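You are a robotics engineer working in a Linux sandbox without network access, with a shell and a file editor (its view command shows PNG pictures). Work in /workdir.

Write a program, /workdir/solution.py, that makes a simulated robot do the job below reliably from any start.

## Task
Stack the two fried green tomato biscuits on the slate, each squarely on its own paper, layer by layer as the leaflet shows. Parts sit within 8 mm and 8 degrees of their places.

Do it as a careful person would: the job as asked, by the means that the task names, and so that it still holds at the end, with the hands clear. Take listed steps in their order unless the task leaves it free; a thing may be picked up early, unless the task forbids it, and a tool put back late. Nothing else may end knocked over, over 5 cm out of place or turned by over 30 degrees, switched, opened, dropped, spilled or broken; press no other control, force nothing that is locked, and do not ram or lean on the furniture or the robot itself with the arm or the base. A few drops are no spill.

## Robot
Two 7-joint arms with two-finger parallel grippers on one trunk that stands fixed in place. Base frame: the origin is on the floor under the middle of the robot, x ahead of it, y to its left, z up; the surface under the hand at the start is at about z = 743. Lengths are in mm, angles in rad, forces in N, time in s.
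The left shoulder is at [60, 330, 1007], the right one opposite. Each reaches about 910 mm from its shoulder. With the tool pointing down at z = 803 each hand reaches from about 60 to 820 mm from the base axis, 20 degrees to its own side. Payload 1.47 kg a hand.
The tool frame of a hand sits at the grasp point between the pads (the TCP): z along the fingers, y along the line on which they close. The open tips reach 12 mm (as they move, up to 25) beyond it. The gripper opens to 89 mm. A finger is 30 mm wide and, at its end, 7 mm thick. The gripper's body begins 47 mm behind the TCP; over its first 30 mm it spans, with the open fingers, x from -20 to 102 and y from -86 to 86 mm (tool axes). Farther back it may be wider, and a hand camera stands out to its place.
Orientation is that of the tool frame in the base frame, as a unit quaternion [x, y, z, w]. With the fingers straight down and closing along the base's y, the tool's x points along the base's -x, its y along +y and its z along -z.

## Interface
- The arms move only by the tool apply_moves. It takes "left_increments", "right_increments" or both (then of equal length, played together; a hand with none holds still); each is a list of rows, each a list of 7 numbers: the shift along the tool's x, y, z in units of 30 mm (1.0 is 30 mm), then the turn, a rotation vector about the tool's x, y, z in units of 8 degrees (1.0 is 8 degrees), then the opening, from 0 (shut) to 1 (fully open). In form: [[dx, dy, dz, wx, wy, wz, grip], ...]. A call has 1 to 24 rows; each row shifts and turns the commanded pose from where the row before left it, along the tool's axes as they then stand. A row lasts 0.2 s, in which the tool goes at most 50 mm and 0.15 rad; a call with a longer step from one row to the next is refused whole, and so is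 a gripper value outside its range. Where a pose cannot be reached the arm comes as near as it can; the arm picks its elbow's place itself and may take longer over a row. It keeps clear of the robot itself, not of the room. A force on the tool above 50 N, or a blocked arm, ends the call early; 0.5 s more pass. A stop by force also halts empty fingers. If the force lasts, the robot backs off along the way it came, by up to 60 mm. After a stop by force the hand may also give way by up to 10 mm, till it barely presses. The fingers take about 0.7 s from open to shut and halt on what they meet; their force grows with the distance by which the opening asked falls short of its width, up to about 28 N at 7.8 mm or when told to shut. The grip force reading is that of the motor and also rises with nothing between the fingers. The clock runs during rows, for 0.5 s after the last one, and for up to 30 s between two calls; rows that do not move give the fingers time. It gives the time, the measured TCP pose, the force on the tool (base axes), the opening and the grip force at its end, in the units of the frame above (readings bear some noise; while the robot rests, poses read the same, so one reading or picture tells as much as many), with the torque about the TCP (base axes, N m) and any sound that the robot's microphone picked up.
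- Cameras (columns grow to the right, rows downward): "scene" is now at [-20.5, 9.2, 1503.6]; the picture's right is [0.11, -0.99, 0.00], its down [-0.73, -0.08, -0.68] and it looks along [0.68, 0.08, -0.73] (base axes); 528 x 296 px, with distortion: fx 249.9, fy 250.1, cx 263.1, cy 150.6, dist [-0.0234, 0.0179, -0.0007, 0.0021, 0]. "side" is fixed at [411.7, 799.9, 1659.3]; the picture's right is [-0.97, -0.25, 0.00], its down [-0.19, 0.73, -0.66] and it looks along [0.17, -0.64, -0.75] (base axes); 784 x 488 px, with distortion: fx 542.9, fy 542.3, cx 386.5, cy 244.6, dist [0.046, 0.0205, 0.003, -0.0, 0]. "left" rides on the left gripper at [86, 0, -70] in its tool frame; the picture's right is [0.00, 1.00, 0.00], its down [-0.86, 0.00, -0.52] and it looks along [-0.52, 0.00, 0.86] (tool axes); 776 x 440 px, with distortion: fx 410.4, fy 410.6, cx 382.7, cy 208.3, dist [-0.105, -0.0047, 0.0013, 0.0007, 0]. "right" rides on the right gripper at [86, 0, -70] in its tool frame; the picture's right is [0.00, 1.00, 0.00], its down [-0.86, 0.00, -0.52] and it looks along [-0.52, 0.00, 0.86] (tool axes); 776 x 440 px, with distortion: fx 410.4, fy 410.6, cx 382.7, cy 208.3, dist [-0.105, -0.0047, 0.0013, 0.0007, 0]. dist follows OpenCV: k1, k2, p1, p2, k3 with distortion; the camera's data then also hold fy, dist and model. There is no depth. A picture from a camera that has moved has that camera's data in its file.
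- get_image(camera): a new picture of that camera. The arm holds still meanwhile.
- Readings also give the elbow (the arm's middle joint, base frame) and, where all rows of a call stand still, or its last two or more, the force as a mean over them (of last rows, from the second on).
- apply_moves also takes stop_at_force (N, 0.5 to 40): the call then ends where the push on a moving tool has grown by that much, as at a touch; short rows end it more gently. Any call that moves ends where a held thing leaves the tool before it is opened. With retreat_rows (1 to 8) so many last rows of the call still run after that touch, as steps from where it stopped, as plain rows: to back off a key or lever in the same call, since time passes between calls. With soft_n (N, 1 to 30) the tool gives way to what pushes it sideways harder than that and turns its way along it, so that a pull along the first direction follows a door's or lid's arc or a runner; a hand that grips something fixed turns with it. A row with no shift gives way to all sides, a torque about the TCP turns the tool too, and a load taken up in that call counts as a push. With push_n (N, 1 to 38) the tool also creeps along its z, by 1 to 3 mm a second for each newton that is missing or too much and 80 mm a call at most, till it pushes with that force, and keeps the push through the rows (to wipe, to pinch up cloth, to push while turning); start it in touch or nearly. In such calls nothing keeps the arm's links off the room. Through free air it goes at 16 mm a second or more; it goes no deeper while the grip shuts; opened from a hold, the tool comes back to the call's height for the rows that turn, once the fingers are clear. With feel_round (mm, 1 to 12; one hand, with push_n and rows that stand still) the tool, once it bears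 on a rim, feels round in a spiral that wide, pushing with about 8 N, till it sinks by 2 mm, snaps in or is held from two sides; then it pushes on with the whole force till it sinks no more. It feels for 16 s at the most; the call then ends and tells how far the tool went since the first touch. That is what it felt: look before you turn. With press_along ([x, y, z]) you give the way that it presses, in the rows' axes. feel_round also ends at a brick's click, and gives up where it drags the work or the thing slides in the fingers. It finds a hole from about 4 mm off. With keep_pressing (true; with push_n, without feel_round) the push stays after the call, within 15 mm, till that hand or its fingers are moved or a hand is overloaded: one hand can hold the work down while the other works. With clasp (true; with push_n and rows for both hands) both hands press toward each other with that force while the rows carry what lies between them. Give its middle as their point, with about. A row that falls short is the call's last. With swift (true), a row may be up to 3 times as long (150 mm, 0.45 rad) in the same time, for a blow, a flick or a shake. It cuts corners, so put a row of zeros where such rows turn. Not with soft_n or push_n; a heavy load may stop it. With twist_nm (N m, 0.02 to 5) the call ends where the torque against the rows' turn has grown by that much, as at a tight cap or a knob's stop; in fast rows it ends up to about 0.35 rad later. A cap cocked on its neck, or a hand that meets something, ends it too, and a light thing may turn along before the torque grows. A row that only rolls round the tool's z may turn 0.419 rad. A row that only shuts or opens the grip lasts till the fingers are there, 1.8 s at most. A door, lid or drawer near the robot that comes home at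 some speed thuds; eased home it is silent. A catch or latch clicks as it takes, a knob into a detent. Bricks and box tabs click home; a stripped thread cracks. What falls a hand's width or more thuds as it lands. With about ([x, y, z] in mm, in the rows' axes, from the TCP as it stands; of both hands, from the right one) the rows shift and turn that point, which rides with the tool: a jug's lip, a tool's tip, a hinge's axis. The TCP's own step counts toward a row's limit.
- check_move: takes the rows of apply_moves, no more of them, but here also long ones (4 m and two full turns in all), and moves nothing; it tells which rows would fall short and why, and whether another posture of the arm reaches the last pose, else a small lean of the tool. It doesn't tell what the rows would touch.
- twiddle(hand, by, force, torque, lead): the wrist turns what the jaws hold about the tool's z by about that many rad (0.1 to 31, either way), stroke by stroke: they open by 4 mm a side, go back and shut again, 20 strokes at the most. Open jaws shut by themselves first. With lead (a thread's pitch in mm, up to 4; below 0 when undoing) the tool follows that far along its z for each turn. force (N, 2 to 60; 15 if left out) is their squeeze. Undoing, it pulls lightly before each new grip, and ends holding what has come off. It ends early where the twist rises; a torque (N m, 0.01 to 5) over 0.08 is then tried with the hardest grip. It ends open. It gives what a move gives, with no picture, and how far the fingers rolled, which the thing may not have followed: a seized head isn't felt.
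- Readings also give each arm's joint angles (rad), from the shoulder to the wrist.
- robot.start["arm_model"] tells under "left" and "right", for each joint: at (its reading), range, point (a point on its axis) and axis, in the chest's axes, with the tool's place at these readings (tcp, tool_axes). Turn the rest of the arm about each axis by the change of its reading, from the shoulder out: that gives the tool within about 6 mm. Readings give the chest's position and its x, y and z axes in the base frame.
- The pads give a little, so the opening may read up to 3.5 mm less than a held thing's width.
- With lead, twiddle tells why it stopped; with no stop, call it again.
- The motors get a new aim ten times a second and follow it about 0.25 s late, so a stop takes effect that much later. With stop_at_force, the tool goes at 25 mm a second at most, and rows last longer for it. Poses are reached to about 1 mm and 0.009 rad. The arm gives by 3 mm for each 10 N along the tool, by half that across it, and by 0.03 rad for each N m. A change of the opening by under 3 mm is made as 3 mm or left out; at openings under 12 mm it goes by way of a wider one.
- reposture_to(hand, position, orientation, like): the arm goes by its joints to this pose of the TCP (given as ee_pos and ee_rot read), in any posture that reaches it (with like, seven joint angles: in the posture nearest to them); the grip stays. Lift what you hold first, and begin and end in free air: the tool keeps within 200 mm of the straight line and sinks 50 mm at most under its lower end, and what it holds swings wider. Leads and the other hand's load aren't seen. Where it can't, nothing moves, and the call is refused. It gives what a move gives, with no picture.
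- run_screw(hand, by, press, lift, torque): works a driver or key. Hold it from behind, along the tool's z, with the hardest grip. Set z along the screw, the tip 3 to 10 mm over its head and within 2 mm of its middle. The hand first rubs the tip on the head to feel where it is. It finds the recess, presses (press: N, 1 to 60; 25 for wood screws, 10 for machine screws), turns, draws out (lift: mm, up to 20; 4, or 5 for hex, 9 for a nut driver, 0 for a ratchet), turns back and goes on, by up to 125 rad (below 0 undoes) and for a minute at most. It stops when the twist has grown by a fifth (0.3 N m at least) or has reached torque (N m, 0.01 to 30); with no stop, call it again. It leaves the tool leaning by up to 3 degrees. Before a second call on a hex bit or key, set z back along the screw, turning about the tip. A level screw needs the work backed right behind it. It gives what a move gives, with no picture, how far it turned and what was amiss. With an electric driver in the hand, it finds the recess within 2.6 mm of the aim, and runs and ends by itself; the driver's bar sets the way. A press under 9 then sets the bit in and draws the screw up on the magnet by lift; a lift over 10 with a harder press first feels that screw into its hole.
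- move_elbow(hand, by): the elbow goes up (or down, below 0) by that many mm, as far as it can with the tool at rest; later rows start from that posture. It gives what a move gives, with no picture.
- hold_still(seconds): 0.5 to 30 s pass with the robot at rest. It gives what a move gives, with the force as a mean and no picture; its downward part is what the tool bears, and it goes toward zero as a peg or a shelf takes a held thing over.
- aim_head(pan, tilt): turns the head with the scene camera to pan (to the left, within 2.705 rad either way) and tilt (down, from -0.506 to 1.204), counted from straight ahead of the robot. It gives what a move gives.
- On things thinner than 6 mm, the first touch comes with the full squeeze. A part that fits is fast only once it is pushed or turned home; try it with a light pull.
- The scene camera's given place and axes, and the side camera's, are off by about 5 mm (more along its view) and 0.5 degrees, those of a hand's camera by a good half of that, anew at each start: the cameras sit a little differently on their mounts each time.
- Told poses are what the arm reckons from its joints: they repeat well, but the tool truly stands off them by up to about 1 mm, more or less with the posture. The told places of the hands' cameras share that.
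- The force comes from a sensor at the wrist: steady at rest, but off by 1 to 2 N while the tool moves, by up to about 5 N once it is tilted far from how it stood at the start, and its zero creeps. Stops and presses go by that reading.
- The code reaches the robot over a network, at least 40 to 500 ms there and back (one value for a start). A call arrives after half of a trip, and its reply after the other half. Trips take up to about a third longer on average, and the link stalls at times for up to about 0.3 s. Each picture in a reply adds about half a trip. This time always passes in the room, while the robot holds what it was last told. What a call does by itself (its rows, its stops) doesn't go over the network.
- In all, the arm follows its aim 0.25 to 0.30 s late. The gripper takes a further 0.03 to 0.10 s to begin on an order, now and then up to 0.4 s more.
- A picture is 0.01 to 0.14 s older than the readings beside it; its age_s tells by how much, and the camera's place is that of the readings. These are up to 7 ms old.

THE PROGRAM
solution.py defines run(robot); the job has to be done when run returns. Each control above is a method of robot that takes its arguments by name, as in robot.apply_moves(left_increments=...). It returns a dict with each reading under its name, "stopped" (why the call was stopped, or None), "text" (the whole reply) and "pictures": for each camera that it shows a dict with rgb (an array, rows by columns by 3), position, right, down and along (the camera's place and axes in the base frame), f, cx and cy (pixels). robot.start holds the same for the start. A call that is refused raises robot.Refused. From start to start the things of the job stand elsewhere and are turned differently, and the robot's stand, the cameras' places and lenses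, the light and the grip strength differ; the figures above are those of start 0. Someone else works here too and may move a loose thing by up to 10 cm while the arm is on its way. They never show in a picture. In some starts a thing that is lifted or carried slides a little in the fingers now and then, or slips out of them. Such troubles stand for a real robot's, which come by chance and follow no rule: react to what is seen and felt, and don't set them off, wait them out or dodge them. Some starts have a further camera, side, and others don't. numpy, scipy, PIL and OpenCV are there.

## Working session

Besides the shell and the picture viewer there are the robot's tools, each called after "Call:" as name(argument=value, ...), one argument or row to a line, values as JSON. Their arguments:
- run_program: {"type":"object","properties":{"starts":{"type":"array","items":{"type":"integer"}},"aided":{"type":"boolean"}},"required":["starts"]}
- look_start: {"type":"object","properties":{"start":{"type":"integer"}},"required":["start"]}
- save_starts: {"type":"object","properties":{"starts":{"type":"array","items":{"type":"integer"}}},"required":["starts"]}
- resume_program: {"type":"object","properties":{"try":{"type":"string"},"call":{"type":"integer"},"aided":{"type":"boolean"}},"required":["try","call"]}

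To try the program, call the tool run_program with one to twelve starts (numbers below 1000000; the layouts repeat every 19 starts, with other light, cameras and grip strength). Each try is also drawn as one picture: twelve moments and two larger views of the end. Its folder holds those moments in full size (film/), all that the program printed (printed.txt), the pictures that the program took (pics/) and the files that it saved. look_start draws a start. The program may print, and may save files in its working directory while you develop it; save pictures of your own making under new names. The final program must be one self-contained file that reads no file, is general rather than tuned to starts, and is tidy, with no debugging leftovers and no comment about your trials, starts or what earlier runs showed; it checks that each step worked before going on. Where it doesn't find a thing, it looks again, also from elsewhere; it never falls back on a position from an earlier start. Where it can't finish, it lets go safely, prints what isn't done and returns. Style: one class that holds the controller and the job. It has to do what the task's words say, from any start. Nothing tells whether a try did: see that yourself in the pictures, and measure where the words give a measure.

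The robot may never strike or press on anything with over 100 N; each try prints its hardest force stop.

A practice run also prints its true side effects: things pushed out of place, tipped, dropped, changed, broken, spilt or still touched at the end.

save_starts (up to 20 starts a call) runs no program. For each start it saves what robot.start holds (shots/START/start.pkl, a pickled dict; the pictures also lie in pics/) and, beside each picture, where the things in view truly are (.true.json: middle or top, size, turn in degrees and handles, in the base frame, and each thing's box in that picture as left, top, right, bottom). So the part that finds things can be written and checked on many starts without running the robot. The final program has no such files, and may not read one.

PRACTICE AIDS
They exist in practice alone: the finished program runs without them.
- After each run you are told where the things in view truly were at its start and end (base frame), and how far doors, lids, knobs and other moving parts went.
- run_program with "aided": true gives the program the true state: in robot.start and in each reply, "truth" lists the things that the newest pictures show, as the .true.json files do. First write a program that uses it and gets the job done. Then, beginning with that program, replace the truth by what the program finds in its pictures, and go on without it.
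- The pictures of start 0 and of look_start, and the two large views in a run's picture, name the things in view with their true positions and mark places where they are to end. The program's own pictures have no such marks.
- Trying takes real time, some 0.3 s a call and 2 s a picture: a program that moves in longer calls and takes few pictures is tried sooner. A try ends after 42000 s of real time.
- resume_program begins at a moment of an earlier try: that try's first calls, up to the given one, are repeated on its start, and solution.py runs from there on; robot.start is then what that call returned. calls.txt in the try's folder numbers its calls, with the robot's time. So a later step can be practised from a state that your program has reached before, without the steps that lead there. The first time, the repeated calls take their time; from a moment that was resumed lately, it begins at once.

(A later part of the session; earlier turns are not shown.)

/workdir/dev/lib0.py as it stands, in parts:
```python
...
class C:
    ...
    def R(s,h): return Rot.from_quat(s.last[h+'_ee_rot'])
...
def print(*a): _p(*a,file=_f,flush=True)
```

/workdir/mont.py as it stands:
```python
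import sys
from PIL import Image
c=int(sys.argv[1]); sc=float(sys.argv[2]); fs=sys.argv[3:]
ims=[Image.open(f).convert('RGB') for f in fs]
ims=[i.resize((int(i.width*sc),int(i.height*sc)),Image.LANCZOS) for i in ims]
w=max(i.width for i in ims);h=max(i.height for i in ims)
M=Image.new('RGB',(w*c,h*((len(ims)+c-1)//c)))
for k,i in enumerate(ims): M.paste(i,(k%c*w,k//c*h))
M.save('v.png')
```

```bash
cd /workdir && P=runs/010_start95/pics; cat $P/005_left.json; python mont.py 3 0.7 $P/005_left.png $P/007_left.png $P/010_left.png $P/013_right.png $P/016_right.png $P/018_right.png $P/023_left.png $P/025_left.png $P/033_left.png $P/036_left.png $P/042_left.png $P/021_scene.png; python - <<'E'
import json
L=json.load(open('runs/010_start95/log.json'))
print(len(L)); 
for t in L[6][2]: print(t)
print(L[6][3])
E
```

```text
{"position": [560.3, 329.8, 1122.9], "right": [-0.0001, -1.0, -0.0014], "down": [-0.9998, 0.0001, 0.0218], "along": [-0.0218, 0.0014, -0.9998], "f": 410.4, "cx": 382.7, "cy": 208.3, "fy": 410.6, "dist": [-0.105, -0.0047, 0.0013, 0.0007, 0], "model": "radial", "age_s": 0.064}58
{'name': 'serving slate', 'centre': [638.0, 94.0, 741.0], 'size': [240.0, 130.0, 11.0], 'yaw': 134.0, 'tilt': 0, 'foot_top_z': [735.0, 746.0]}
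{'name': 'biscuit bottom', 'centre': [593.0, 489.0, 742.0], 'size': [54.0, 54.0, 14.0], 'yaw': 146.0, 'tilt': 0, 'foot_top_z': [735.0, 749.0]}
{'name': 'sausage patty', 'centre': [547.0, -189.0, 746.0], 'size': [52.0, 52.0, 13.0], 'yaw': -100.0, 'tilt': 0, 'foot_top_z': [739.0, 752.0]}
{'name': 'fried green tomato', 'centre': [561.0, -104.0, 746.0], 'size': [57.0, 57.0, 14.0], 'yaw': -100.0, 'tilt': 0, 'foot_top_z': [739.0, 753.0]}
{'name': 'pimento cheese round', 'centre': [719.0, -130.0, 745.0], 'size': [50.0, 50.0, 11.0], 'yaw': -100.0, 'tilt': 0, 'foot_top_z': [739.0, 750.0]}
{'name': 'biscuit top', 'centre': [789.0, 366.0, 749.0], 'size': [54.0, 54.0, 20.0], 'yaw': -95.0, 'tilt': 0, 'foot_top_z': [739.0, 759.0]}
{'name': 'biscuit bottom', 'centre': [621.0, 296.0, 746.0], 'size': [54.0, 54.0, 14.0], 'yaw': -95.0, 'tilt': 0, 'foot_top_z': [739.0, 753.0]}
{'name': 'fried green tomato', 'centre': [705.0, -215.0, 746.0], 'size': [57.0, 57.0, 14.0], 'yaw': -100.0, 'tilt': 0, 'foot_top_z': [739.0, 753.0]}
{'name': 'ripe tomato round', 'centre': [633.0, -160.0, 745.0], 'size': [55.0, 55.0, 11.0], 'yaw': -100.0, 'tilt': 0, 'foot_top_z': [739.0, 750.0]}
{'name': 'egg round', 'centre': [705.0, 331.0, 745.0], 'size': [54.0, 54.0, 12.0], 'yaw': -95.0, 'tilt': 0, 'foot_top_z': [739.0, 751.0]}
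{'name': 'biscuit top', 'centre': [781.0, 280.0, 749.0], 'size': [54.0, 54.0, 20.0], 'yaw': -95.0, 'tilt': 0, 'foot_top_z': [739.0, 759.0]}
{'name': 'checked towel', 'centre': [586.0, -521.0, 757.0], 'corners': [[522.0, -457.0, 738.0], [435.0, -608.0, 736.0], [687.0, -565.0, 736.0], [687.0, -473.0, 752.0]], 'top_z': 809.0, 'own_corners': [[559.0, -511.0, 736.0], [685.0, -474.0, 736.0], [687.0, -565.0, 736.0], [435.0, -608.0, 736.0]], 'lies_open': 0.23}
{'name': 'bread pan', 'centre': [705.0, 331.0, 742.0], 'size': [200.0, 280.0, 13.0], 'yaw': -95.0, 'tilt': 0, 'foot_top_z': [735.0, 748.0]}
{'name': 'fillings pan', 'centre': [633.0, -160.0, 742.0], 'size': [200.0, 280.0, 13.0], 'yaw': -100.0, 'tilt': 0, 'foot_top_z': [735.0, 748.0]}
{'left_ee_pos': [480.5, 399.0, 1000.0], 'left_ee_rot': [0.966, -0.001, 0.258, 0.001], 'left_finger_gap': 88.8, 'right_ee_pos': [479.2, -399.0, 999.1], 'right_ee_rot': [0.966, 0.001, 0.26, 0.001], 'right_finger_gap': 88.8}
```

View /workdir/v.png

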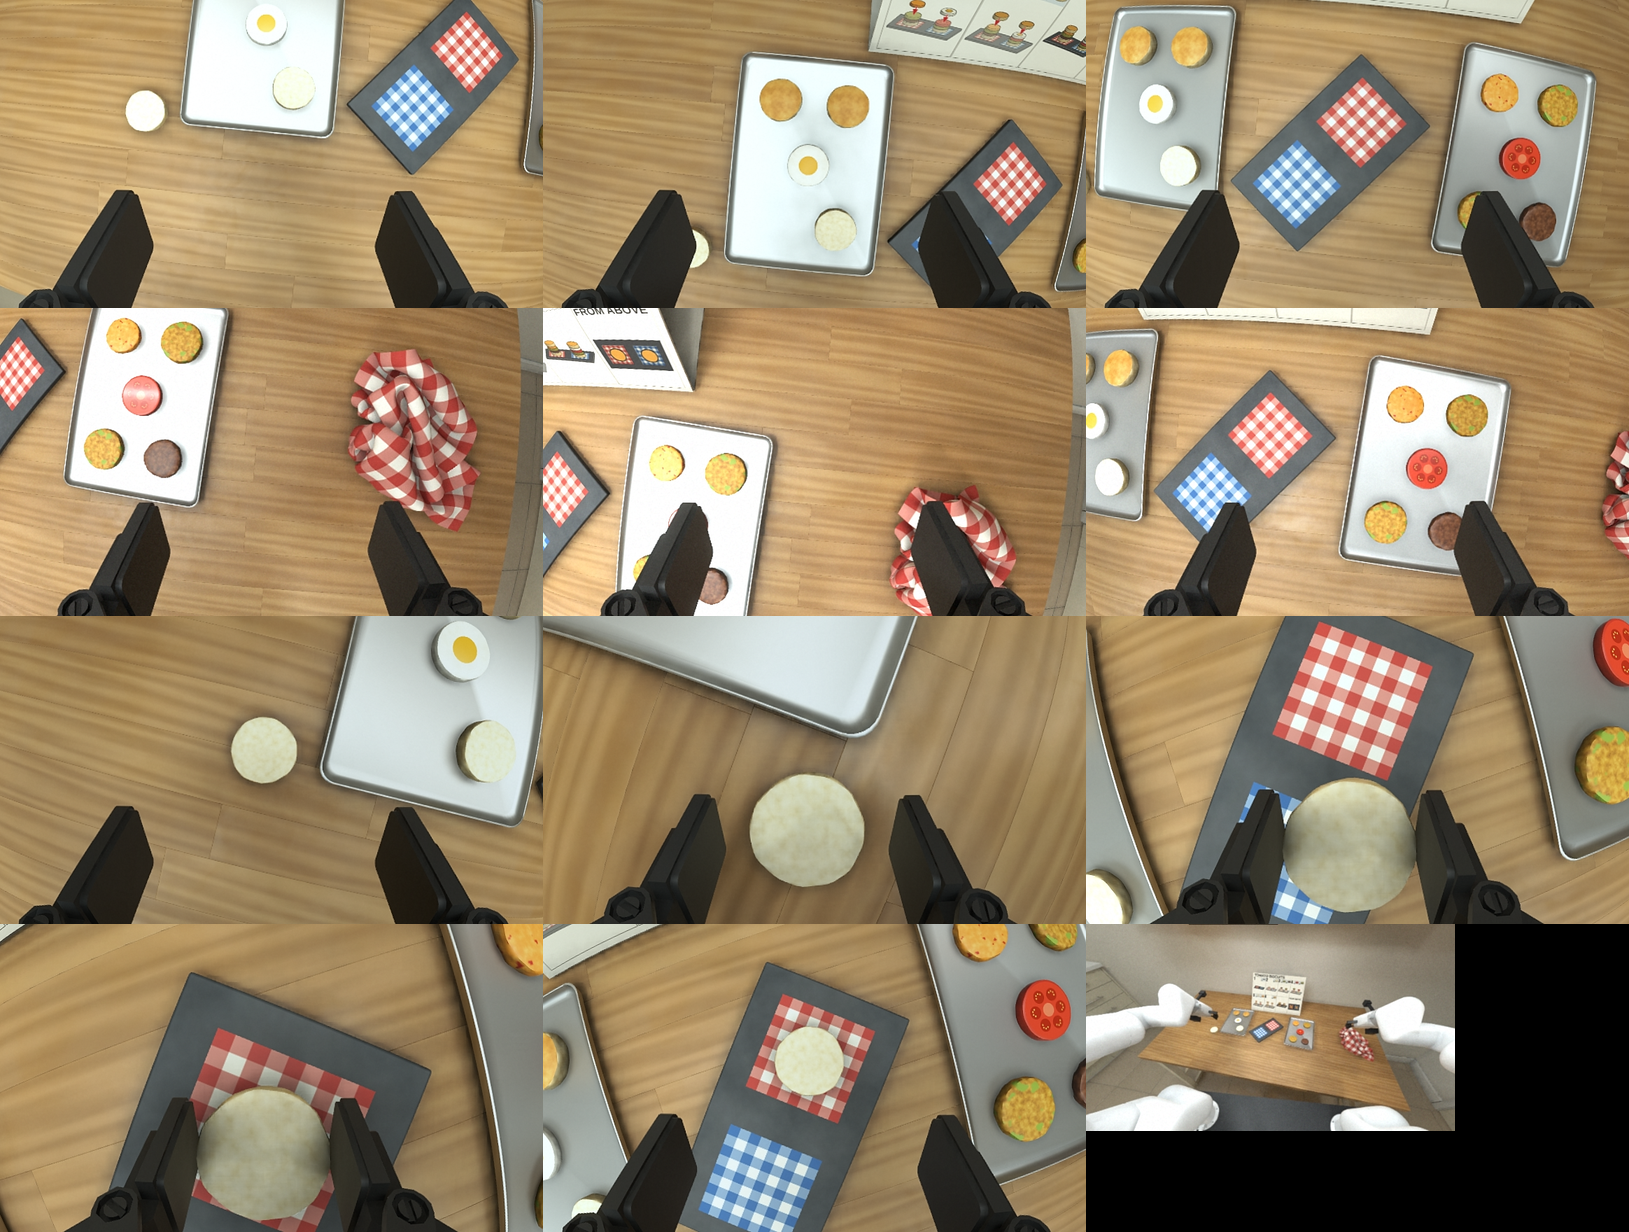

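```bash
cd /workdir && cat > dev/data.py <<'E'
import json,glob,os,numpy as np
from PIL import Image
def load(run):
    L=json.load(open(run+'/log.json'))
    fs=[f for f in sorted(glob.glob(run+'/pics/*.png')) if not os.path.basename(f).startswith('000')]
    assert len(fs)==len(L),(run,len(fs),len(L))
    out=[]
    for f,l in zip(fs,L):
        p=json.load(open(f[:-4]+'.json')); p['rgb']=np.array(Image.open(f).convert('RGB'))
        out.append(dict(file=f,pic=p,cam=l[1],truth=l[2],state=l[3],tag=l[4] if len(l)>4 else None))
    return out
OLD=sorted(glob.glob('/workdir/runs/008_*')+glob.glob('/workdir/runs/010_*'))
NAMES={'biscuit bottom':'bottom','biscuit top':'top','egg round':'egg','sausage patty':'sausage','fried green tomato':'green','ripe tomato round':'ripe','pimento cheese round':'cheese'}
E
python - <<'E'
import sys; sys.path.insert(0,'dev')
from data import *
import cv2
ims=[]
for r in OLD:
    D=load(r); print(r,len(D),[ (d['pic']['rgb'].shape,d['pic']['f'],d['pic']['cx'],d['pic']['cy'],d['pic'].get('dist'),d['pic'].get('model')) for d in (D[0],)], D[3]['pic']['f'])
    ims.append(cv2.resize(D[2]['pic']['rgb'],(520,295),interpolation=cv2.INTER_AREA))
ims.append(ims[0]*0)
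Image.fromarray(np.vstack([np.hstack(ims[i:i+3]) for i in range(0,12,3)])).save('v.png')
E
```

```text
/workdir/runs/008_start1 64 [((440, 776, 3), 410.4, 382.7, 208.3, [-0.105, -0.0047, 0.0013, 0.0007, 0], 'radial')] 410.4
/workdir/runs/008_start12 58 [((440, 776, 3), 410.4, 382.7, 208.3, [-0.105, -0.0047, 0.0013, 0.0007, 0], 'radial')] 410.4
/workdir/runs/008_start22 58 [((440, 776, 3), 410.4, 382.7, 208.3, [-0.105, -0.0047, 0.0013, 0.0007, 0], 'radial')] 410.4
/workdir/runs/010_start100 58 [((440, 776, 3), 410.4, 382.7, 208.3, [-0.105, -0.0047, 0.0013, 0.0007, 0], 'radial')] 410.4
/workdir/runs/010_start101 61 [((440, 776, 3), 410.4, 382.7, 208.3, [-0.105, -0.0047, 0.0013, 0.0007, 0], 'radial')] 410.4
/workdir/runs/010_start104 58 [((440, 776, 3), 410.4, 382.7, 208.3, [-0.105, -0.0047, 0.0013, 0.0007, 0], 'radial')] 410.4
/workdir/runs/010_start109 61 [((440, 776, 3), 410.4, 382.7, 208.3, [-0.105, -0.0047, 0.0013, 0.0007, 0], 'radial')] 410.4
/workdir/runs/010_start110 58 [((440, 776, 3), 410.4, 382.7, 208.3, [-0.105, -0.0047, 0.0013, 0.0007, 0], 'radial')] 410.4
/workdir/runs/010_start112 61 [((440, 776, 3), 410.4, 382.7, 208.3, [-0.105, -0.0047, 0.0013, 0.0007, 0], 'radial')] 410.4
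/workdir/runs/010_start95 58 [((440, 776, 3), 410.4, 382.7, 208.3, [-0.105, -0.0047, 0.0013, 0.0007, 0], 'radial')] 410.4
/workdir/runs/010_start99 58 [((440, 776, 3), 410.4, 382.7, 208.3, [-0.105, -0.0047, 0.0013, 0.0007, 0], 'radial')] 410.4
```

View /workdir/v.png

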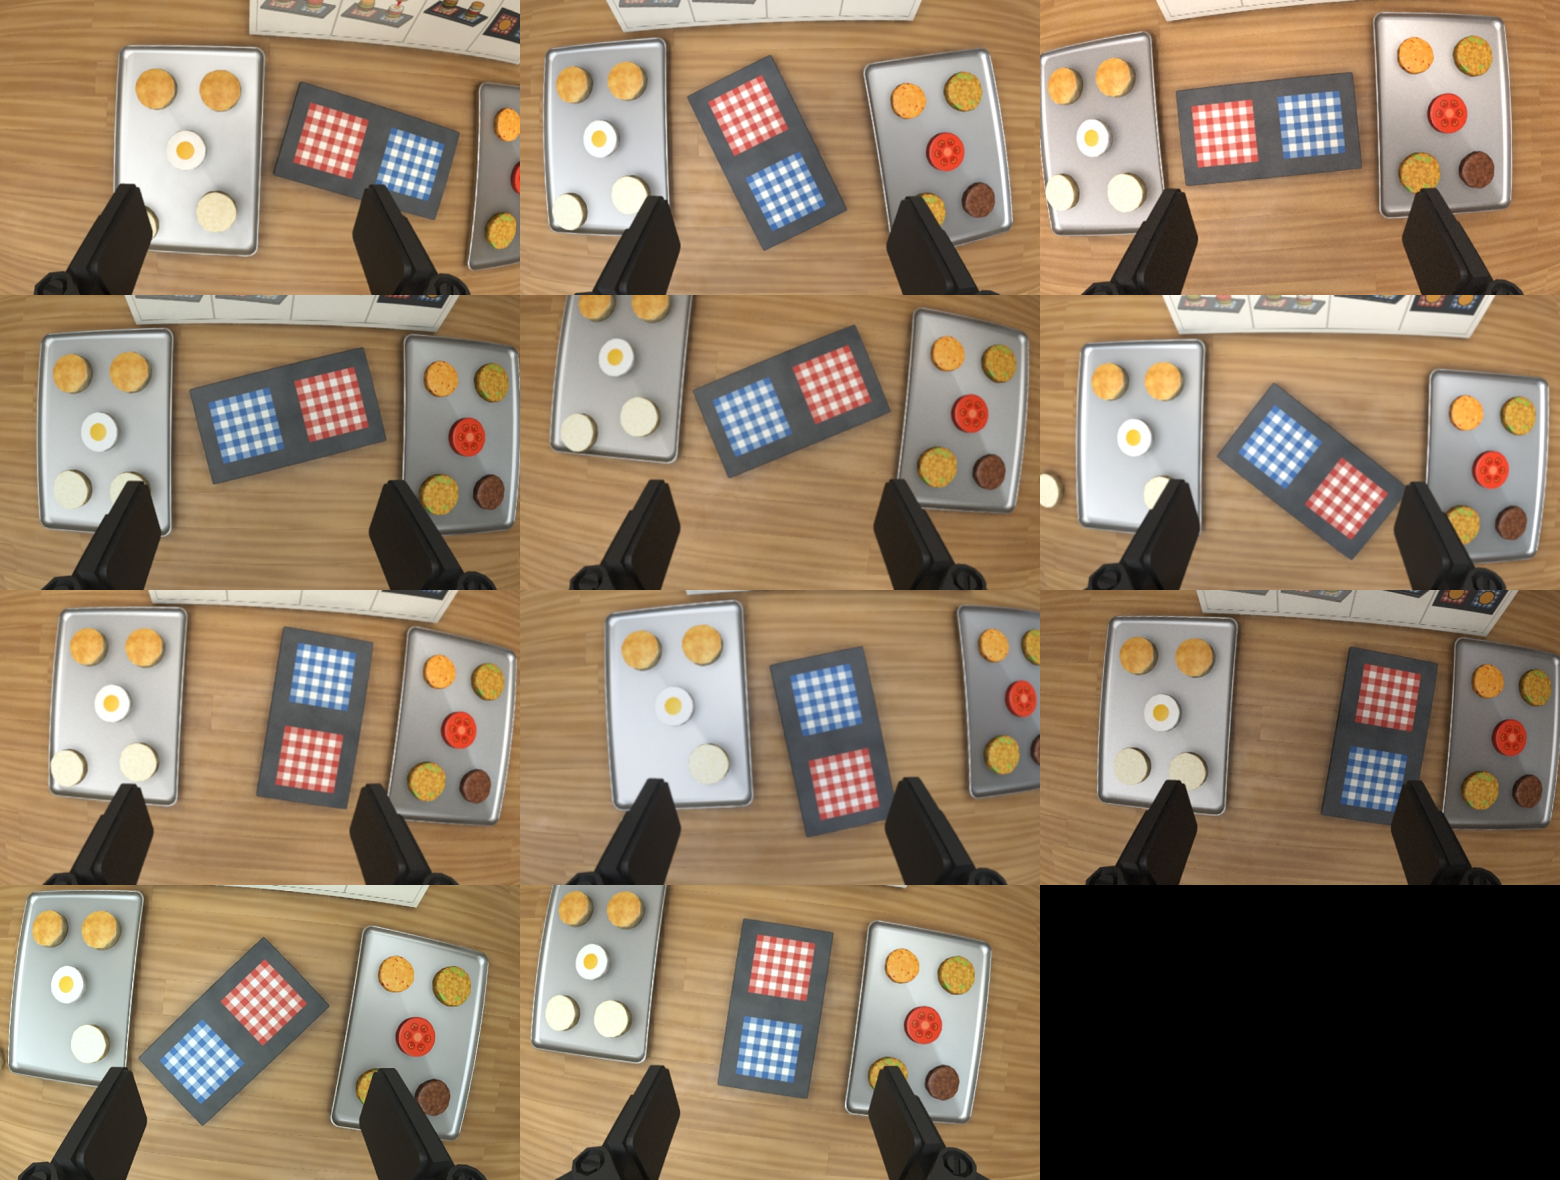

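```bash
cd /workdir && cat > dev/geo.py <<'E'
import numpy as np, cv2
def proj(p,P,shift=0):
    A=np.array([p['right'],p['down'],p['along']]); c=(P-np.array(p['position'])-shift)@A.T
    x,y=c[...,0]/c[...,2],c[...,1]/c[...,2]; r=x*x+y*y; k1,k2,p1,p2,k3=p['dist']
    s=1+r*(k1+r*(k2+r*k3))
    return np.stack([p['f']*(x*s+2*p1*x*y+p2*(r+2*x*x))+p['cx'],p['fy']*(y*s+p1*(r+2*y*y)+2*p2*x*y)+p['cy']],-1).astype(np.float32)
E
python - <<'E'
import sys; sys.path.insert(0,'dev')
from data import *; from geo import *
ims=[]
for r in OLD:
    D=load(r); d=D[2]; t=[t for t in d['truth'] if 'slate' in t['name']][0]
    a=np.radians(t['yaw']); u,v=np.meshgrid(np.arange(-130,130,.5),np.arange(75,-75,-.5))
    P=np.stack([t['centre'][0]+u*np.cos(a)-v*np.sin(a),t['centre'][1]+u*np.sin(a)+v*np.cos(a),u*0+t['foot_top_z'][1]],-1)
    im=cv2.remap(d['pic']['rgb'],proj(d['pic'],P),None,cv2.INTER_CUBIC); ims.append(im)
    m=im.max(2).astype(float); px=np.gradient(m[90:210].mean(0)); py=np.gradient(m[:,90:200].mean(1))
    f=lambda g,lo,hi,s,o:(lo+np.argmax(s*g[int((lo+o)*2):int((hi+o)*2)])/2)
    print(r[-12:],t['size'],[f(px,-128,-112,-1,130),f(px,-108,-94,1,130),f(px,-20,-6,-1,130),f(px,6,20,1,130),f(px,95,108,-1,130),f(px,112,128,1,130)],[f(py,-72,-58,-1,75),f(py,-50,-38,1,75),f(py,38,50,-1,75),f(py,58,72,1,75)])
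ims.append(ims[0]*0)
Image.fromarray(np.vstack([np.hstack(ims[i:i+3]) for i in range(0,12,3)])).save('v.png')
E
```

```text
s/008_start1 [240.0, 130.0, 11.0] [np.float64(-123.5), np.float64(-101.5), np.float64(-19.0), np.float64(14.5), np.float64(97.0), np.float64(117.0)] [np.float64(-67.0), np.float64(-43.5), np.float64(39.0), np.float64(62.5)]
/008_start12 [240.0, 130.0, 11.0] [np.float64(-118.0), np.float64(-97.5), np.float64(-14.0), np.float64(19.5), np.float64(103.5), np.float64(124.0)] [np.float64(-66.5), np.float64(-42.5), np.float64(40.5), np.float64(64.0)]
/008_start22 [240.0, 130.0, 11.0] [np.float64(-120.5), np.float64(-100.0), np.float64(-17.0), np.float64(17.0), np.float64(100.0), np.float64(120.5)] [np.float64(-67.0), np.float64(-43.5), np.float64(39.5), np.float64(63.5)]
010_start100 [240.0, 130.0, 11.0] [np.float64(-125.0), np.float64(-104.5), np.float64(-20.0), np.float64(13.0), np.float64(96.0), np.float64(117.0)] [np.float64(-64.0), np.float64(-40.0), np.float64(43.0), np.float64(67.0)]
010_start101 [240.0, 130.0, 11.0] [np.float64(-119.0), np.float64(-99.0), np.float64(-17.5), np.float64(16.0), np.float64(97.5), np.float64(117.5)] [np.float64(-61.0), np.float64(-38.5), np.float64(44.0), np.float64(67.0)]
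010_start104 [240.0, 130.0, 11.0] [np.float64(-119.0), np.float64(-99.0), np.float64(-17.0), np.float64(16.0), np.float64(97.5), np.float64(118.0)] [np.float64(-61.0), np.float64(-38.5), np.float64(43.5), np.float64(67.0)]
010_start109 [240.0, 130.0, 11.0] [np.float64(-121.0), np.float64(-101.0), np.float64(-19.0), np.float64(14.5), np.float64(96.5), np.float64(117.0)] [np.float64(-67.0), np.float64(-43.0), np.float64(39.0), np.float64(62.0)]
010_start110 [240.0, 130.0, 11.0] [np.float64(-118.0), np.float64(-98.0), np.float64(-14.5), np.float64(19.0), np.float64(102.0), np.float64(122.5)] [np.float64(-60.5), np.float64(-45.5), np.float64(47.0), np.float64(70.5)]
010_start112 [240.0, 130.0, 11.0] [np.float64(-119.5), np.float64(-99.0), np.float64(-17.5), np.float64(16.0), np.float64(97.5), np.float64(118.0)] [np.float64(-62.0), np.float64(-39.0), np.float64(43.0), np.float64(67.5)]
/010_start95 [240.0, 130.0, 11.0] [np.float64(-123.5), np.float64(-102.5), np.float64(-19.0), np.float64(15.5), np.float64(99.5), np.float64(120.0)] [np.float64(-60.5), np.float64(-47.0), np.float64(47.5), np.float64(71.5)]
/010_start99 [240.0, 130.0, 11.0] [np.float64(-120.5), np.float64(-100.5), np.float64(-19.5), np.float64(13.5), np.float64(95.0), np.float64(114.0)] [np.float64(-61.5), np.float64(-38.5), np.float64(42.5), np.float64(65.5)]
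```

View /workdir/v.png

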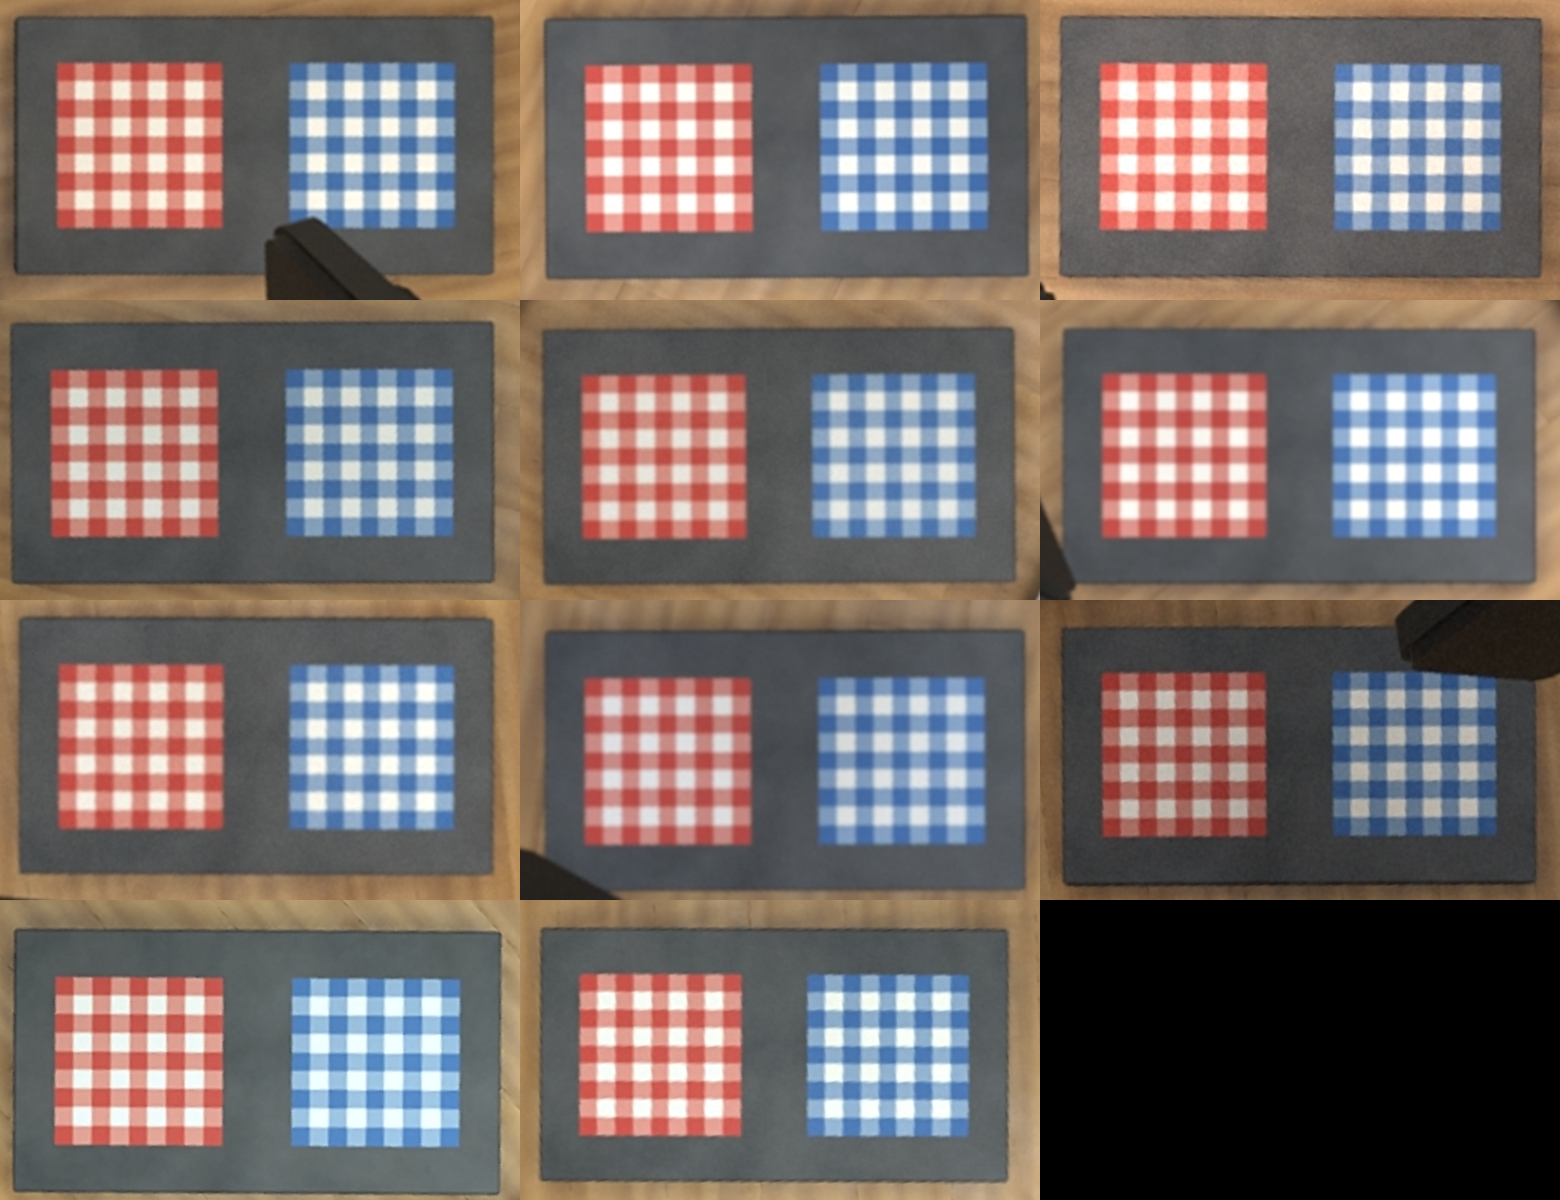

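```bash
cd /workdir && cat > dev/bundle.py <<'E'
import sys; sys.path.insert(0,'/workdir/dev')
from data import *; import cv2, pickle
from scipy.spatial.transform import Rotation as Rot
from scipy.optimize import least_squares
from scipy import ndimage as ni
np.set_printoptions(precision=2,suppress=True,linewidth=170)
def proj(p,P,e):
    A=np.array([p['right'],p['down'],p['along']]); c=(P-np.array(p['position']))@A.T-e[:3]
    c=c@Rot.from_rotvec(np.radians(e[3:6])).as_matrix()
    x,y=c[...,0]/c[...,2],c[...,1]/c[...,2]; r=x*x+y*y; k1,k2,p1,p2,k3=p['dist']; k1+=e[9]/100
    s=1+r*(k1+r*(k2+r*k3)); g=1+e[6]/100
    uv=np.stack([g*p['f']*(x*s+2*p1*x*y+p2*(r+2*x*x))+p['cx']+e[7],g*p['fy']*(y*s+p1*(r+2*y*y)+2*p2*x*y)+p['cy']+e[8]],-1)
    uv[r>2]=-100
    return uv
pts=[]
for side in(-1,1):
    for i in range(1,9):
        for j in range(9):
            s=1 if i%2 else -1
            pts.append((side,i-4.5,j-4,s,0)); pts.append((side,j-4,i-4.5,0,s))
pts=np.array(pts,float)
def world(s,off=0):
    a=np.radians(s[3]); R=np.array([[np.cos(a),-np.sin(a)],[np.sin(a),np.cos(a)]])
    xy=np.c_[pts[:,0]*s[4]+pts[:,1]*s[5]/9,pts[:,2]*s[5]/9]
    return np.c_[xy@R.T+s[:2],np.full(len(xy),s[2])],np.c_[pts[:,3:]@R.T,np.zeros(len(xy))]
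def solve(D,h,free):
    t=[t for d in D for t in d['truth'] if 'slate' in t['name']][0]
    s0=np.array([*t['centre'][:2],t['foot_top_z'][1],t['yaw'],58,82.5]); s=s0.copy(); e=np.zeros(10)
    V=[d for d in D if d['cam']==h]
    for rng in(7,5,2):
        obs=[]; P,N=world(s); ts=np.arange(-rng,rng+.01,.2)
        for d in V:
            g=d['pic']['rgb'][...,1].astype(np.float32)
            uv=proj(d['pic'],P[:,None]+N[:,None]*ts[:,None],e).astype(np.float32)
            ok=((uv>2)&(uv<[773,437])).all((1,2))
            pr=cv2.remap(g,uv,None,cv2.INTER_LINEAR); ok&=pr.min(1)>45
            C=np.array(d['pic']['position'])
            for q in d['truth']:
                if q['name'] in NAMES:
                    for z in q['foot_top_z']:
                        X=C+(P-C)*(z-C[2])/(s[2]-C[2]); ok&=np.linalg.norm(X[:,:2]-q['centre'][:2],axis=1)>33
            gr=ni.gaussian_filter1d(pr,3,axis=1,order=1); k=gr[:,1:-1].argmax(1)+1; I=np.arange(len(k))
            a,b,c=gr[I,k-1],gr[I,k],gr[I,k+1]; ok&=(b>2)&(b>=a)&(b>=c)
            o=ts[k]+.2*.5*(a-c)/np.minimum(a-2*b+c,-1e-6)
            if ok.sum()<25: continue
            m=proj(d['pic'],P+N*o[:,None],e); n=proj(d['pic'],P+N*(o[:,None]+1),e)-m; n/=(n**2).sum(1,keepdims=True)+1e-9
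            obs.append((d,ok,m[ok],n[ok]))
        def un(x):
            e=np.zeros(10); e[free]=x[6:]; return x[:6],e
        def res(x):
            s,e=un(x); P,_=world(s)
            out=[]
            for d,ok,m,n in obs:
                r=((proj(d['pic'],P[ok],e)-m)*n).sum(1); B=pts[ok,3:]
                sh=np.linalg.lstsq(B,np.clip(r,-1.5,1.5),rcond=None)[0] if rng==2 else np.zeros(2)
                out+= [r-B@sh,sh*.5]
            return np.concatenate(out+[(s-s0)[:4]*.5,[(s[4]-58)*.01]])
        r=least_squares(res,np.r_[s,e[free]],loss='soft_l1',f_scale=.3); s,e=un(r.x)
    return s-np.r_[s0[:4],0,0],e,np.median(abs(r.fun)),len(obs)
if __name__=='__main__':
    out={}
    for r in OLD:
        D=load(r)
        for h in('left','right'):
            o=solve(D,h,list(range(10))); print(r[-8:],h[0],*o[:2],round(o[2],3),o[3]); out[r,h]=o
    pickle.dump(out,open('/workdir/dev/bundle.pkl','wb'))
E
time python dev/bundle.py
```

```text
8_start1 l [ 0.21  0.11  0.    0.03 58.03 82.28] [ 2.2   2.9   0.06  0.09 -0.   -0.02  0.12  0.22 -0.47 -0.02] 0.093 23
8_start1 r [ 0.14 -0.06 -0.    0.06 57.96 82.17] [ 1.53  0.56 -2.55  0.06 -0.09  0.1   0.1  -1.12 -0.48 -0.05] 0.085 26
_start12 l [ 0.3   0.46  0.01  0.51 58.03 82.25] [-2.59 -0.74  4.46  0.33 -0.12 -0.13 -0.03  0.15 -0.41  0.03] 0.103 23
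_start12 r [ 0.17  0.02 -0.    0.46 58.02 82.33] [ 1.78  1.11 -3.92 -0.13 -0.09  0.25 -0.03 -0.62  0.17 -0.04] 0.112 21
_start22 l [-0.08  0.14  0.   -0.12 57.98 82.2 ] [-1.88  1.5   3.23  0.06  0.23 -0.03 -0.01 -0.06 -0.5   0.02] 0.099 24
_start22 r [-0.01  0.11  0.   -0.11 57.96 82.2 ] [-0.26 -1.03  2.38  0.05 -0.16  0.13  0.03  0.08 -0.58 -0.01] 0.09 24
start100 l [ 0.17 -0.   -0.01  0.02 58.04 82.26] [-4.95  3.45  4.78  0.29  0.03  0.16 -0.04 -1.21  0.07  0.04] 0.096 24
start100 r [-0.53  0.24 -0.01  0.11 58.06 82.55] [ 1.21 -2.86 -0.82  0.09  0.39  0.06 -0.28 -0.68 -0.47  0.01] 0.163 23
start101 l [-0.02 -0.03 -0.    0.07 58.02 82.27] [ 0.02  1.12 -3.91 -0.35 -0.08  0.25 -0.   -0.25  0.28  0.01] 0.123 23
start101 r [ 0.79  0.09  0.    0.06 57.91 82.13] [ 2.02 -1.79  2.19  0.04  0.05 -0.25  0.58 -0.67  0.7  -0.08] 0.09 22
start104 l [-0.12  0.11 -0.01  0.45 58.04 82.35] [ 0.73  1.51 -4.5   0.14 -0.6  -0.46  0.06 -0.13 -0.67 -0.01] 0.13 23
start104 r [-0.03 -0.01  0.    0.4  58.05 82.33] [-0.04 -0.99  1.98 -0.12  0.13  0.28 -0.17 -0.7   0.06  0.03] 0.098 22
start109 l [-0.29 -0.25 -0.01 -0.1  57.99 82.28] [ 2.33 -1.45 -2.02 -0.12  0.16  0.07  0.09  0.79  0.64 -0.03] 0.128 21
start109 r [-0.2  -0.43 -0.01 -0.04 58.05 82.38] [ 2.95  2.53  0.69  0.14  0.29  0.11 -0.03 -1.36 -0.43 -0.07] 0.121 22
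start110 l [ 0.17 -0.47 -0.   -0.04 57.92 82.18] [-2.92  1.33  3.12 -0.11 -0.15  0.2   0.1  -0.86 -0.91  0.03] 0.138 22
start110 r [ 0.04 -0.18 -0.01  0.02 58.01 82.27] [ 6.17 -3.17 -0.79 -0.17 -0.12 -0.03 -0.13 -0.27 -0.87  0.06] 0.102 19
start112 l [ 0.51 -0.16  0.    0.35 58.04 82.26] [ 2.04 -0.25 -3.21 -0.09 -0.11 -0.1   0.03  0.39  0.03 -0.01] 0.096 22
start112 r [-0.12 -0.34  0.01  0.35 58.02 82.27] [-1.02 -1.19 -0.46  0.01 -0.2  -0.19 -0.05 -0.88 -0.42 -0.03] 0.105 20
_start95 l [-0.    0.1  -0.   -0.15 58.02 82.24] [ 0.84  5.1   7.97  0.04  0.1  -0.18 -0.15 -0.17 -0.74  0.08] 0.086 21
_start95 r [ 0.02  0.    0.01 -0.17 58.03 82.3 ] [-0.87  0.21 -5.65  0.12  0.34  0.27 -0.   -0.03 -0.17 -0.01] 0.102 23
_start99 l [ 0.11  0.01 -0.    0.02 57.97 82.17] [ 0.55  2.98 -7.58 -0.1   0.15 -0.17  0.13 -0.29 -0.41 -0.01] 0.1 21
_start99 r [ 0.23 -0.2  -0.    0.02 57.97 82.21] [ 0.23  1.75  4.92 -0.39  0.15 -0.   -0.03 -0.56  0.14 -0.02] 0.099 21
real	0m26.024s
user	0m42.936s
sys	0m0.369s
```

```bash
cd /workdir && cat > dev/t1.py <<'E'
import sys; sys.path.insert(0,'/workdir/dev')
from bundle import *
out={}
for r in OLD:
    D=load(r)
    for d in D:
        d['pic']['cx']-=.5; d['pic']['cy']-=.5
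    for h in('left','right'):
        o=solve(D,h,list(range(6))); out[r,h]=o
pickle.dump(out,open('/workdir/dev/bundle.pkl','wb'))
ims=[]
for r in OLD[-3:]:
    D=load(r)
    for h,V in(('left',D[:3]),):
        m=np.max([d['pic']['rgb'] for d in V],0); m=(255*(m/255)**.6).astype(np.uint8); d=V[0]; d['pic']['cx']-=.5; d['pic']['cy']-=.5
        m=cv2.resize(m,None,fx=2,fy=2,interpolation=cv2.INTER_CUBIC)
        R=Rot.from_quat(d['state'][h+'_ee_rot']); p=np.array(d['state'][h+'_ee_pos']); g=d['state'][h+'_finger_gap']
        print(R.inv().apply(d['pic']['position']-p),R.inv().apply(d['pic']['along'])*100,g)
        P=np.array([[x,s*(g/2+y),z] for x in(-15,15) for s in(-1,1) for y in(0,7) for z in(13,-20,-47)])
        for u in proj(d['pic'],R.apply(P)+p,out[r,h][1]): cv2.circle(m,(int(u[0]*2+1),int(u[1]*2+1)),2,(255,0,0),-1)
        ims.append(m[500:])
Image.fromarray(np.vstack(ims)).save('v.png')
E
python dev/t1.py
```

```text
[ 86.71   0.27 -68.51] [-51.74  -0.1   85.57] 88.9
[ 86.98   0.5  -68.79] [-51.74  -0.14  85.58] 88.8
[ 86.78   0.15 -69.25] [-51.73  -0.03  85.58] 88.8
```

View /workdir/v.png

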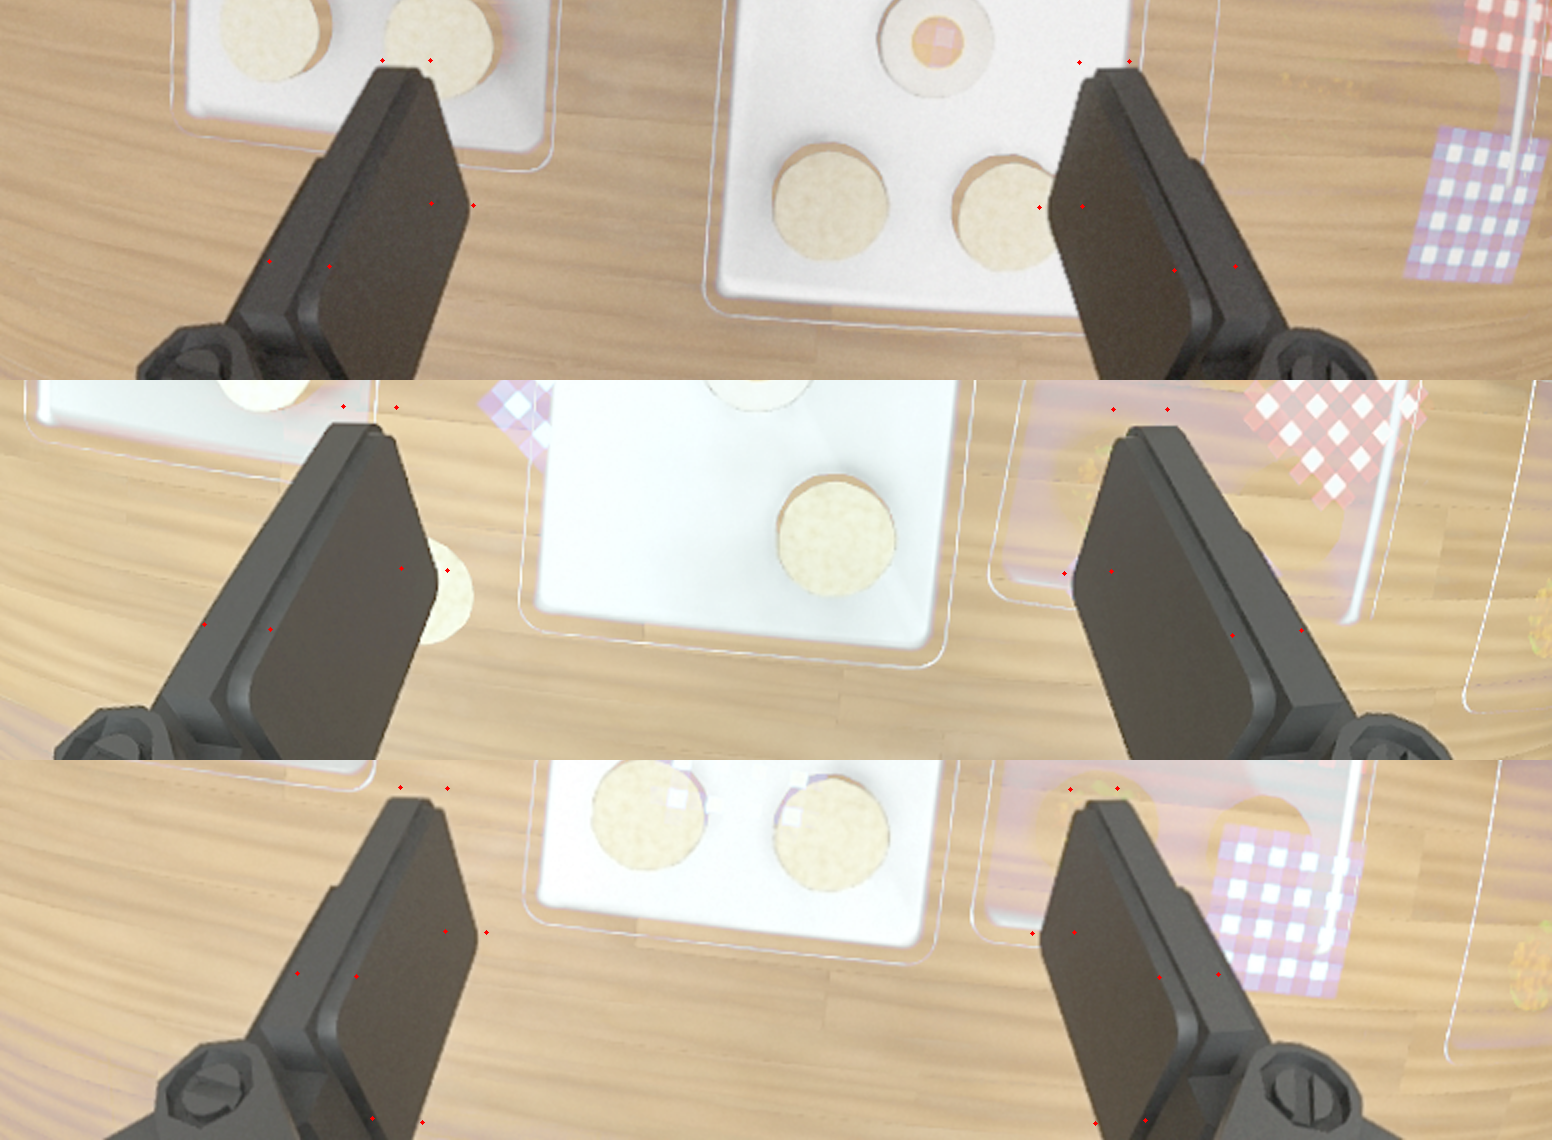

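```bash
cd /workdir && cat > dev/t2.py <<'E'
import sys; sys.path.insert(0,'/workdir/dev')
from bundle import *
out=pickle.load(open('/workdir/dev/bundle.pkl','rb'))
S=pickle.load(open('shots/3/start.pkl','rb')); 
for h in('left','right'):
  p=S['pictures'][h]; R=Rot.from_quat(S[h+'_ee_rot']); print(R.inv().apply(np.array(p['position'])-S[h+'_ee_pos']),R.inv().apply(p['along'])*100,{k:type(v).__name__ for k,v in p.items()})
rows=[]
for r in OLD:
    D=load(r)
    for h in('left','right'):
        V=[d for d in D if d['cam']==h][:3]; p=V[0]['pic']; g=V[0]['state'][h+'_finger_gap']
        m=np.max([cv2.GaussianBlur(d['pic']['rgb'],(3,3),0).max(2) for d in V],0)
        lo=np.percentile(m,5); thr=(lo+np.median(m))/2
        dark=cv2.morphologyEx((m<thr).astype(np.uint8),cv2.MORPH_OPEN,np.ones((3,3)))
        n,lab,st,cen=cv2.connectedComponentsWithStats(dark); big=sorted(np.argsort(-st[1:,4])[:2]+1,key=lambda k:cen[k,0])
        K=np.array([[p['f'],0,p['cx']-.5],[0,p['fy'],p['cy']-.5],[0,0,1]])
        F=[cv2.undistortPoints(np.argwhere(lab==k)[:,None,::-1].astype(float),K,np.array(p['dist'])).reshape(-1,2) for k in big]
        ul,ur=F[0][:,0].max(),F[1][:,0].min(); v=(F[0][:,1].min()+F[1][:,1].min())/2
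        e=out[r,h][1]; X=np.array([0,43,125.]); eff=Rot.from_rotvec(np.radians(e[3:6])).apply(X)+e[:3]-X
        depth=g/(ur-ul); tx=-(ul+ur)/2*depth
        rows.append([tx-eff[0],eff[1]+v*(depth-13),eff[2]+depth,g,lo,thr]); print(r[-8:],h[0],eff,np.array(rows[-1]))
print(np.mean(rows,0),np.std(rows,0))
E
python dev/t2.py
```

```text
[ 86.2    0.54 -68.7 ] [-51.84  -0.04  85.51] {'position': 'ndarray', 'right': 'ndarray', 'down': 'ndarray', 'along': 'ndarray', 'f': 'float', 'cx': 'float', 'cy': 'float', 'fy': 'float', 'dist': 'ndarray', 'model': 'str', 'age_s': 'float', 'rgb': 'ndarray'}
[ 85.7   -0.84 -70.  ] [-51.79   0.19  85.54] {'position': 'ndarray', 'right': 'ndarray', 'down': 'ndarray', 'along': 'ndarray', 'f': 'float', 'cx': 'float', 'cy': 'float', 'fy': 'float', 'dist': 'ndarray', 'model': 'str', 'age_s': 'float', 'rgb': 'ndarray'}
8_start1 l [1.69 2.37 0.24] [  0.1   19.97 118.26  88.9   47.   123.  ]
8_start1 r [ 1.7   0.1  -2.47] [ -0.81  19.85 120.52  88.9   42.   112.  ]
_start12 l [-3.26 -1.33  4.66] [  0.1   20.17 119.28  88.8   48.   126.  ]
_start12 r [ 1.49  1.1  -3.98] [ -1.03  19.53 120.29  88.8   48.   121.  ]
_start22 l [-1.46  1.35  3.26] [ -0.09  20.16 119.35  88.8   49.   127.5 ]
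_start22 r [-0.94 -1.12  2.43] [ -0.63  19.31 119.98  88.8   51.   135.5 ]
start100 l [-4.58  2.76  5.02] [  0.84  20.19 119.04  88.7   39.   107.  ]
start100 r [ 1.91 -2.5  -1.03] [ -1.03  19.27 118.04  88.7   71.   162.5 ]
start101 l [-0.41  1.57 -4.14] [  0.2   19.87 118.43  88.8   48.   120.5 ]
start101 r [ 3.61 -4.51  2.56] [ -1.51  16.96 120.88  88.8   56.   134.5 ]
start104 l [-0.4   1.24 -4.37] [  0.18  19.81 118.16  88.8   45.   125.  ]
start104 r [ 0.05 -0.84  1.77] [ -0.56  19.39 119.77  88.8   49.   115.5 ]
start109 l [ 2.26 -2.08 -1.95] [  0.03  19.69 118.67  88.9   50.   126.5 ]
start109 r [4.   2.19 0.82] [ -0.82  19.04 120.06  88.9   45.   116.5 ]
start110 l [-3.22  1.98  3.07] [  0.2   20.67 119.02  88.7   44.   113.  ]
start110 r [ 5.81 -2.44 -1.1 ] [ -0.87  19.35 119.57  88.7   50.   121.5 ]
start112 l [ 1.42 -0.65 -3.27] [ -0.35  20.   119.21  88.9   38.   104.  ]
start112 r [-1.04 -1.21 -0.46] [ -0.4   19.07 119.4   88.9   41.   111.  ]
_start95 l [1.15 5.41 7.91] [  0.4   21.2  119.21  88.8   46.   124.5 ]
_start95 r [-0.48 -0.29 -5.59] [  0.12  19.06 120.03  88.8   58.   137.  ]
_start99 l [ 0.93  2.91 -7.53] [  0.15  20.24 118.73  88.8   49.   124.5 ]
_start99 r [0.68 2.27 4.67] [ -0.12  19.7  120.09  88.8   49.   121.5 ]
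[ -0.27  19.66 119.36  88.81  48.32 123.18] [ 0.56  0.79  0.77  0.07  6.8  12.04]
```

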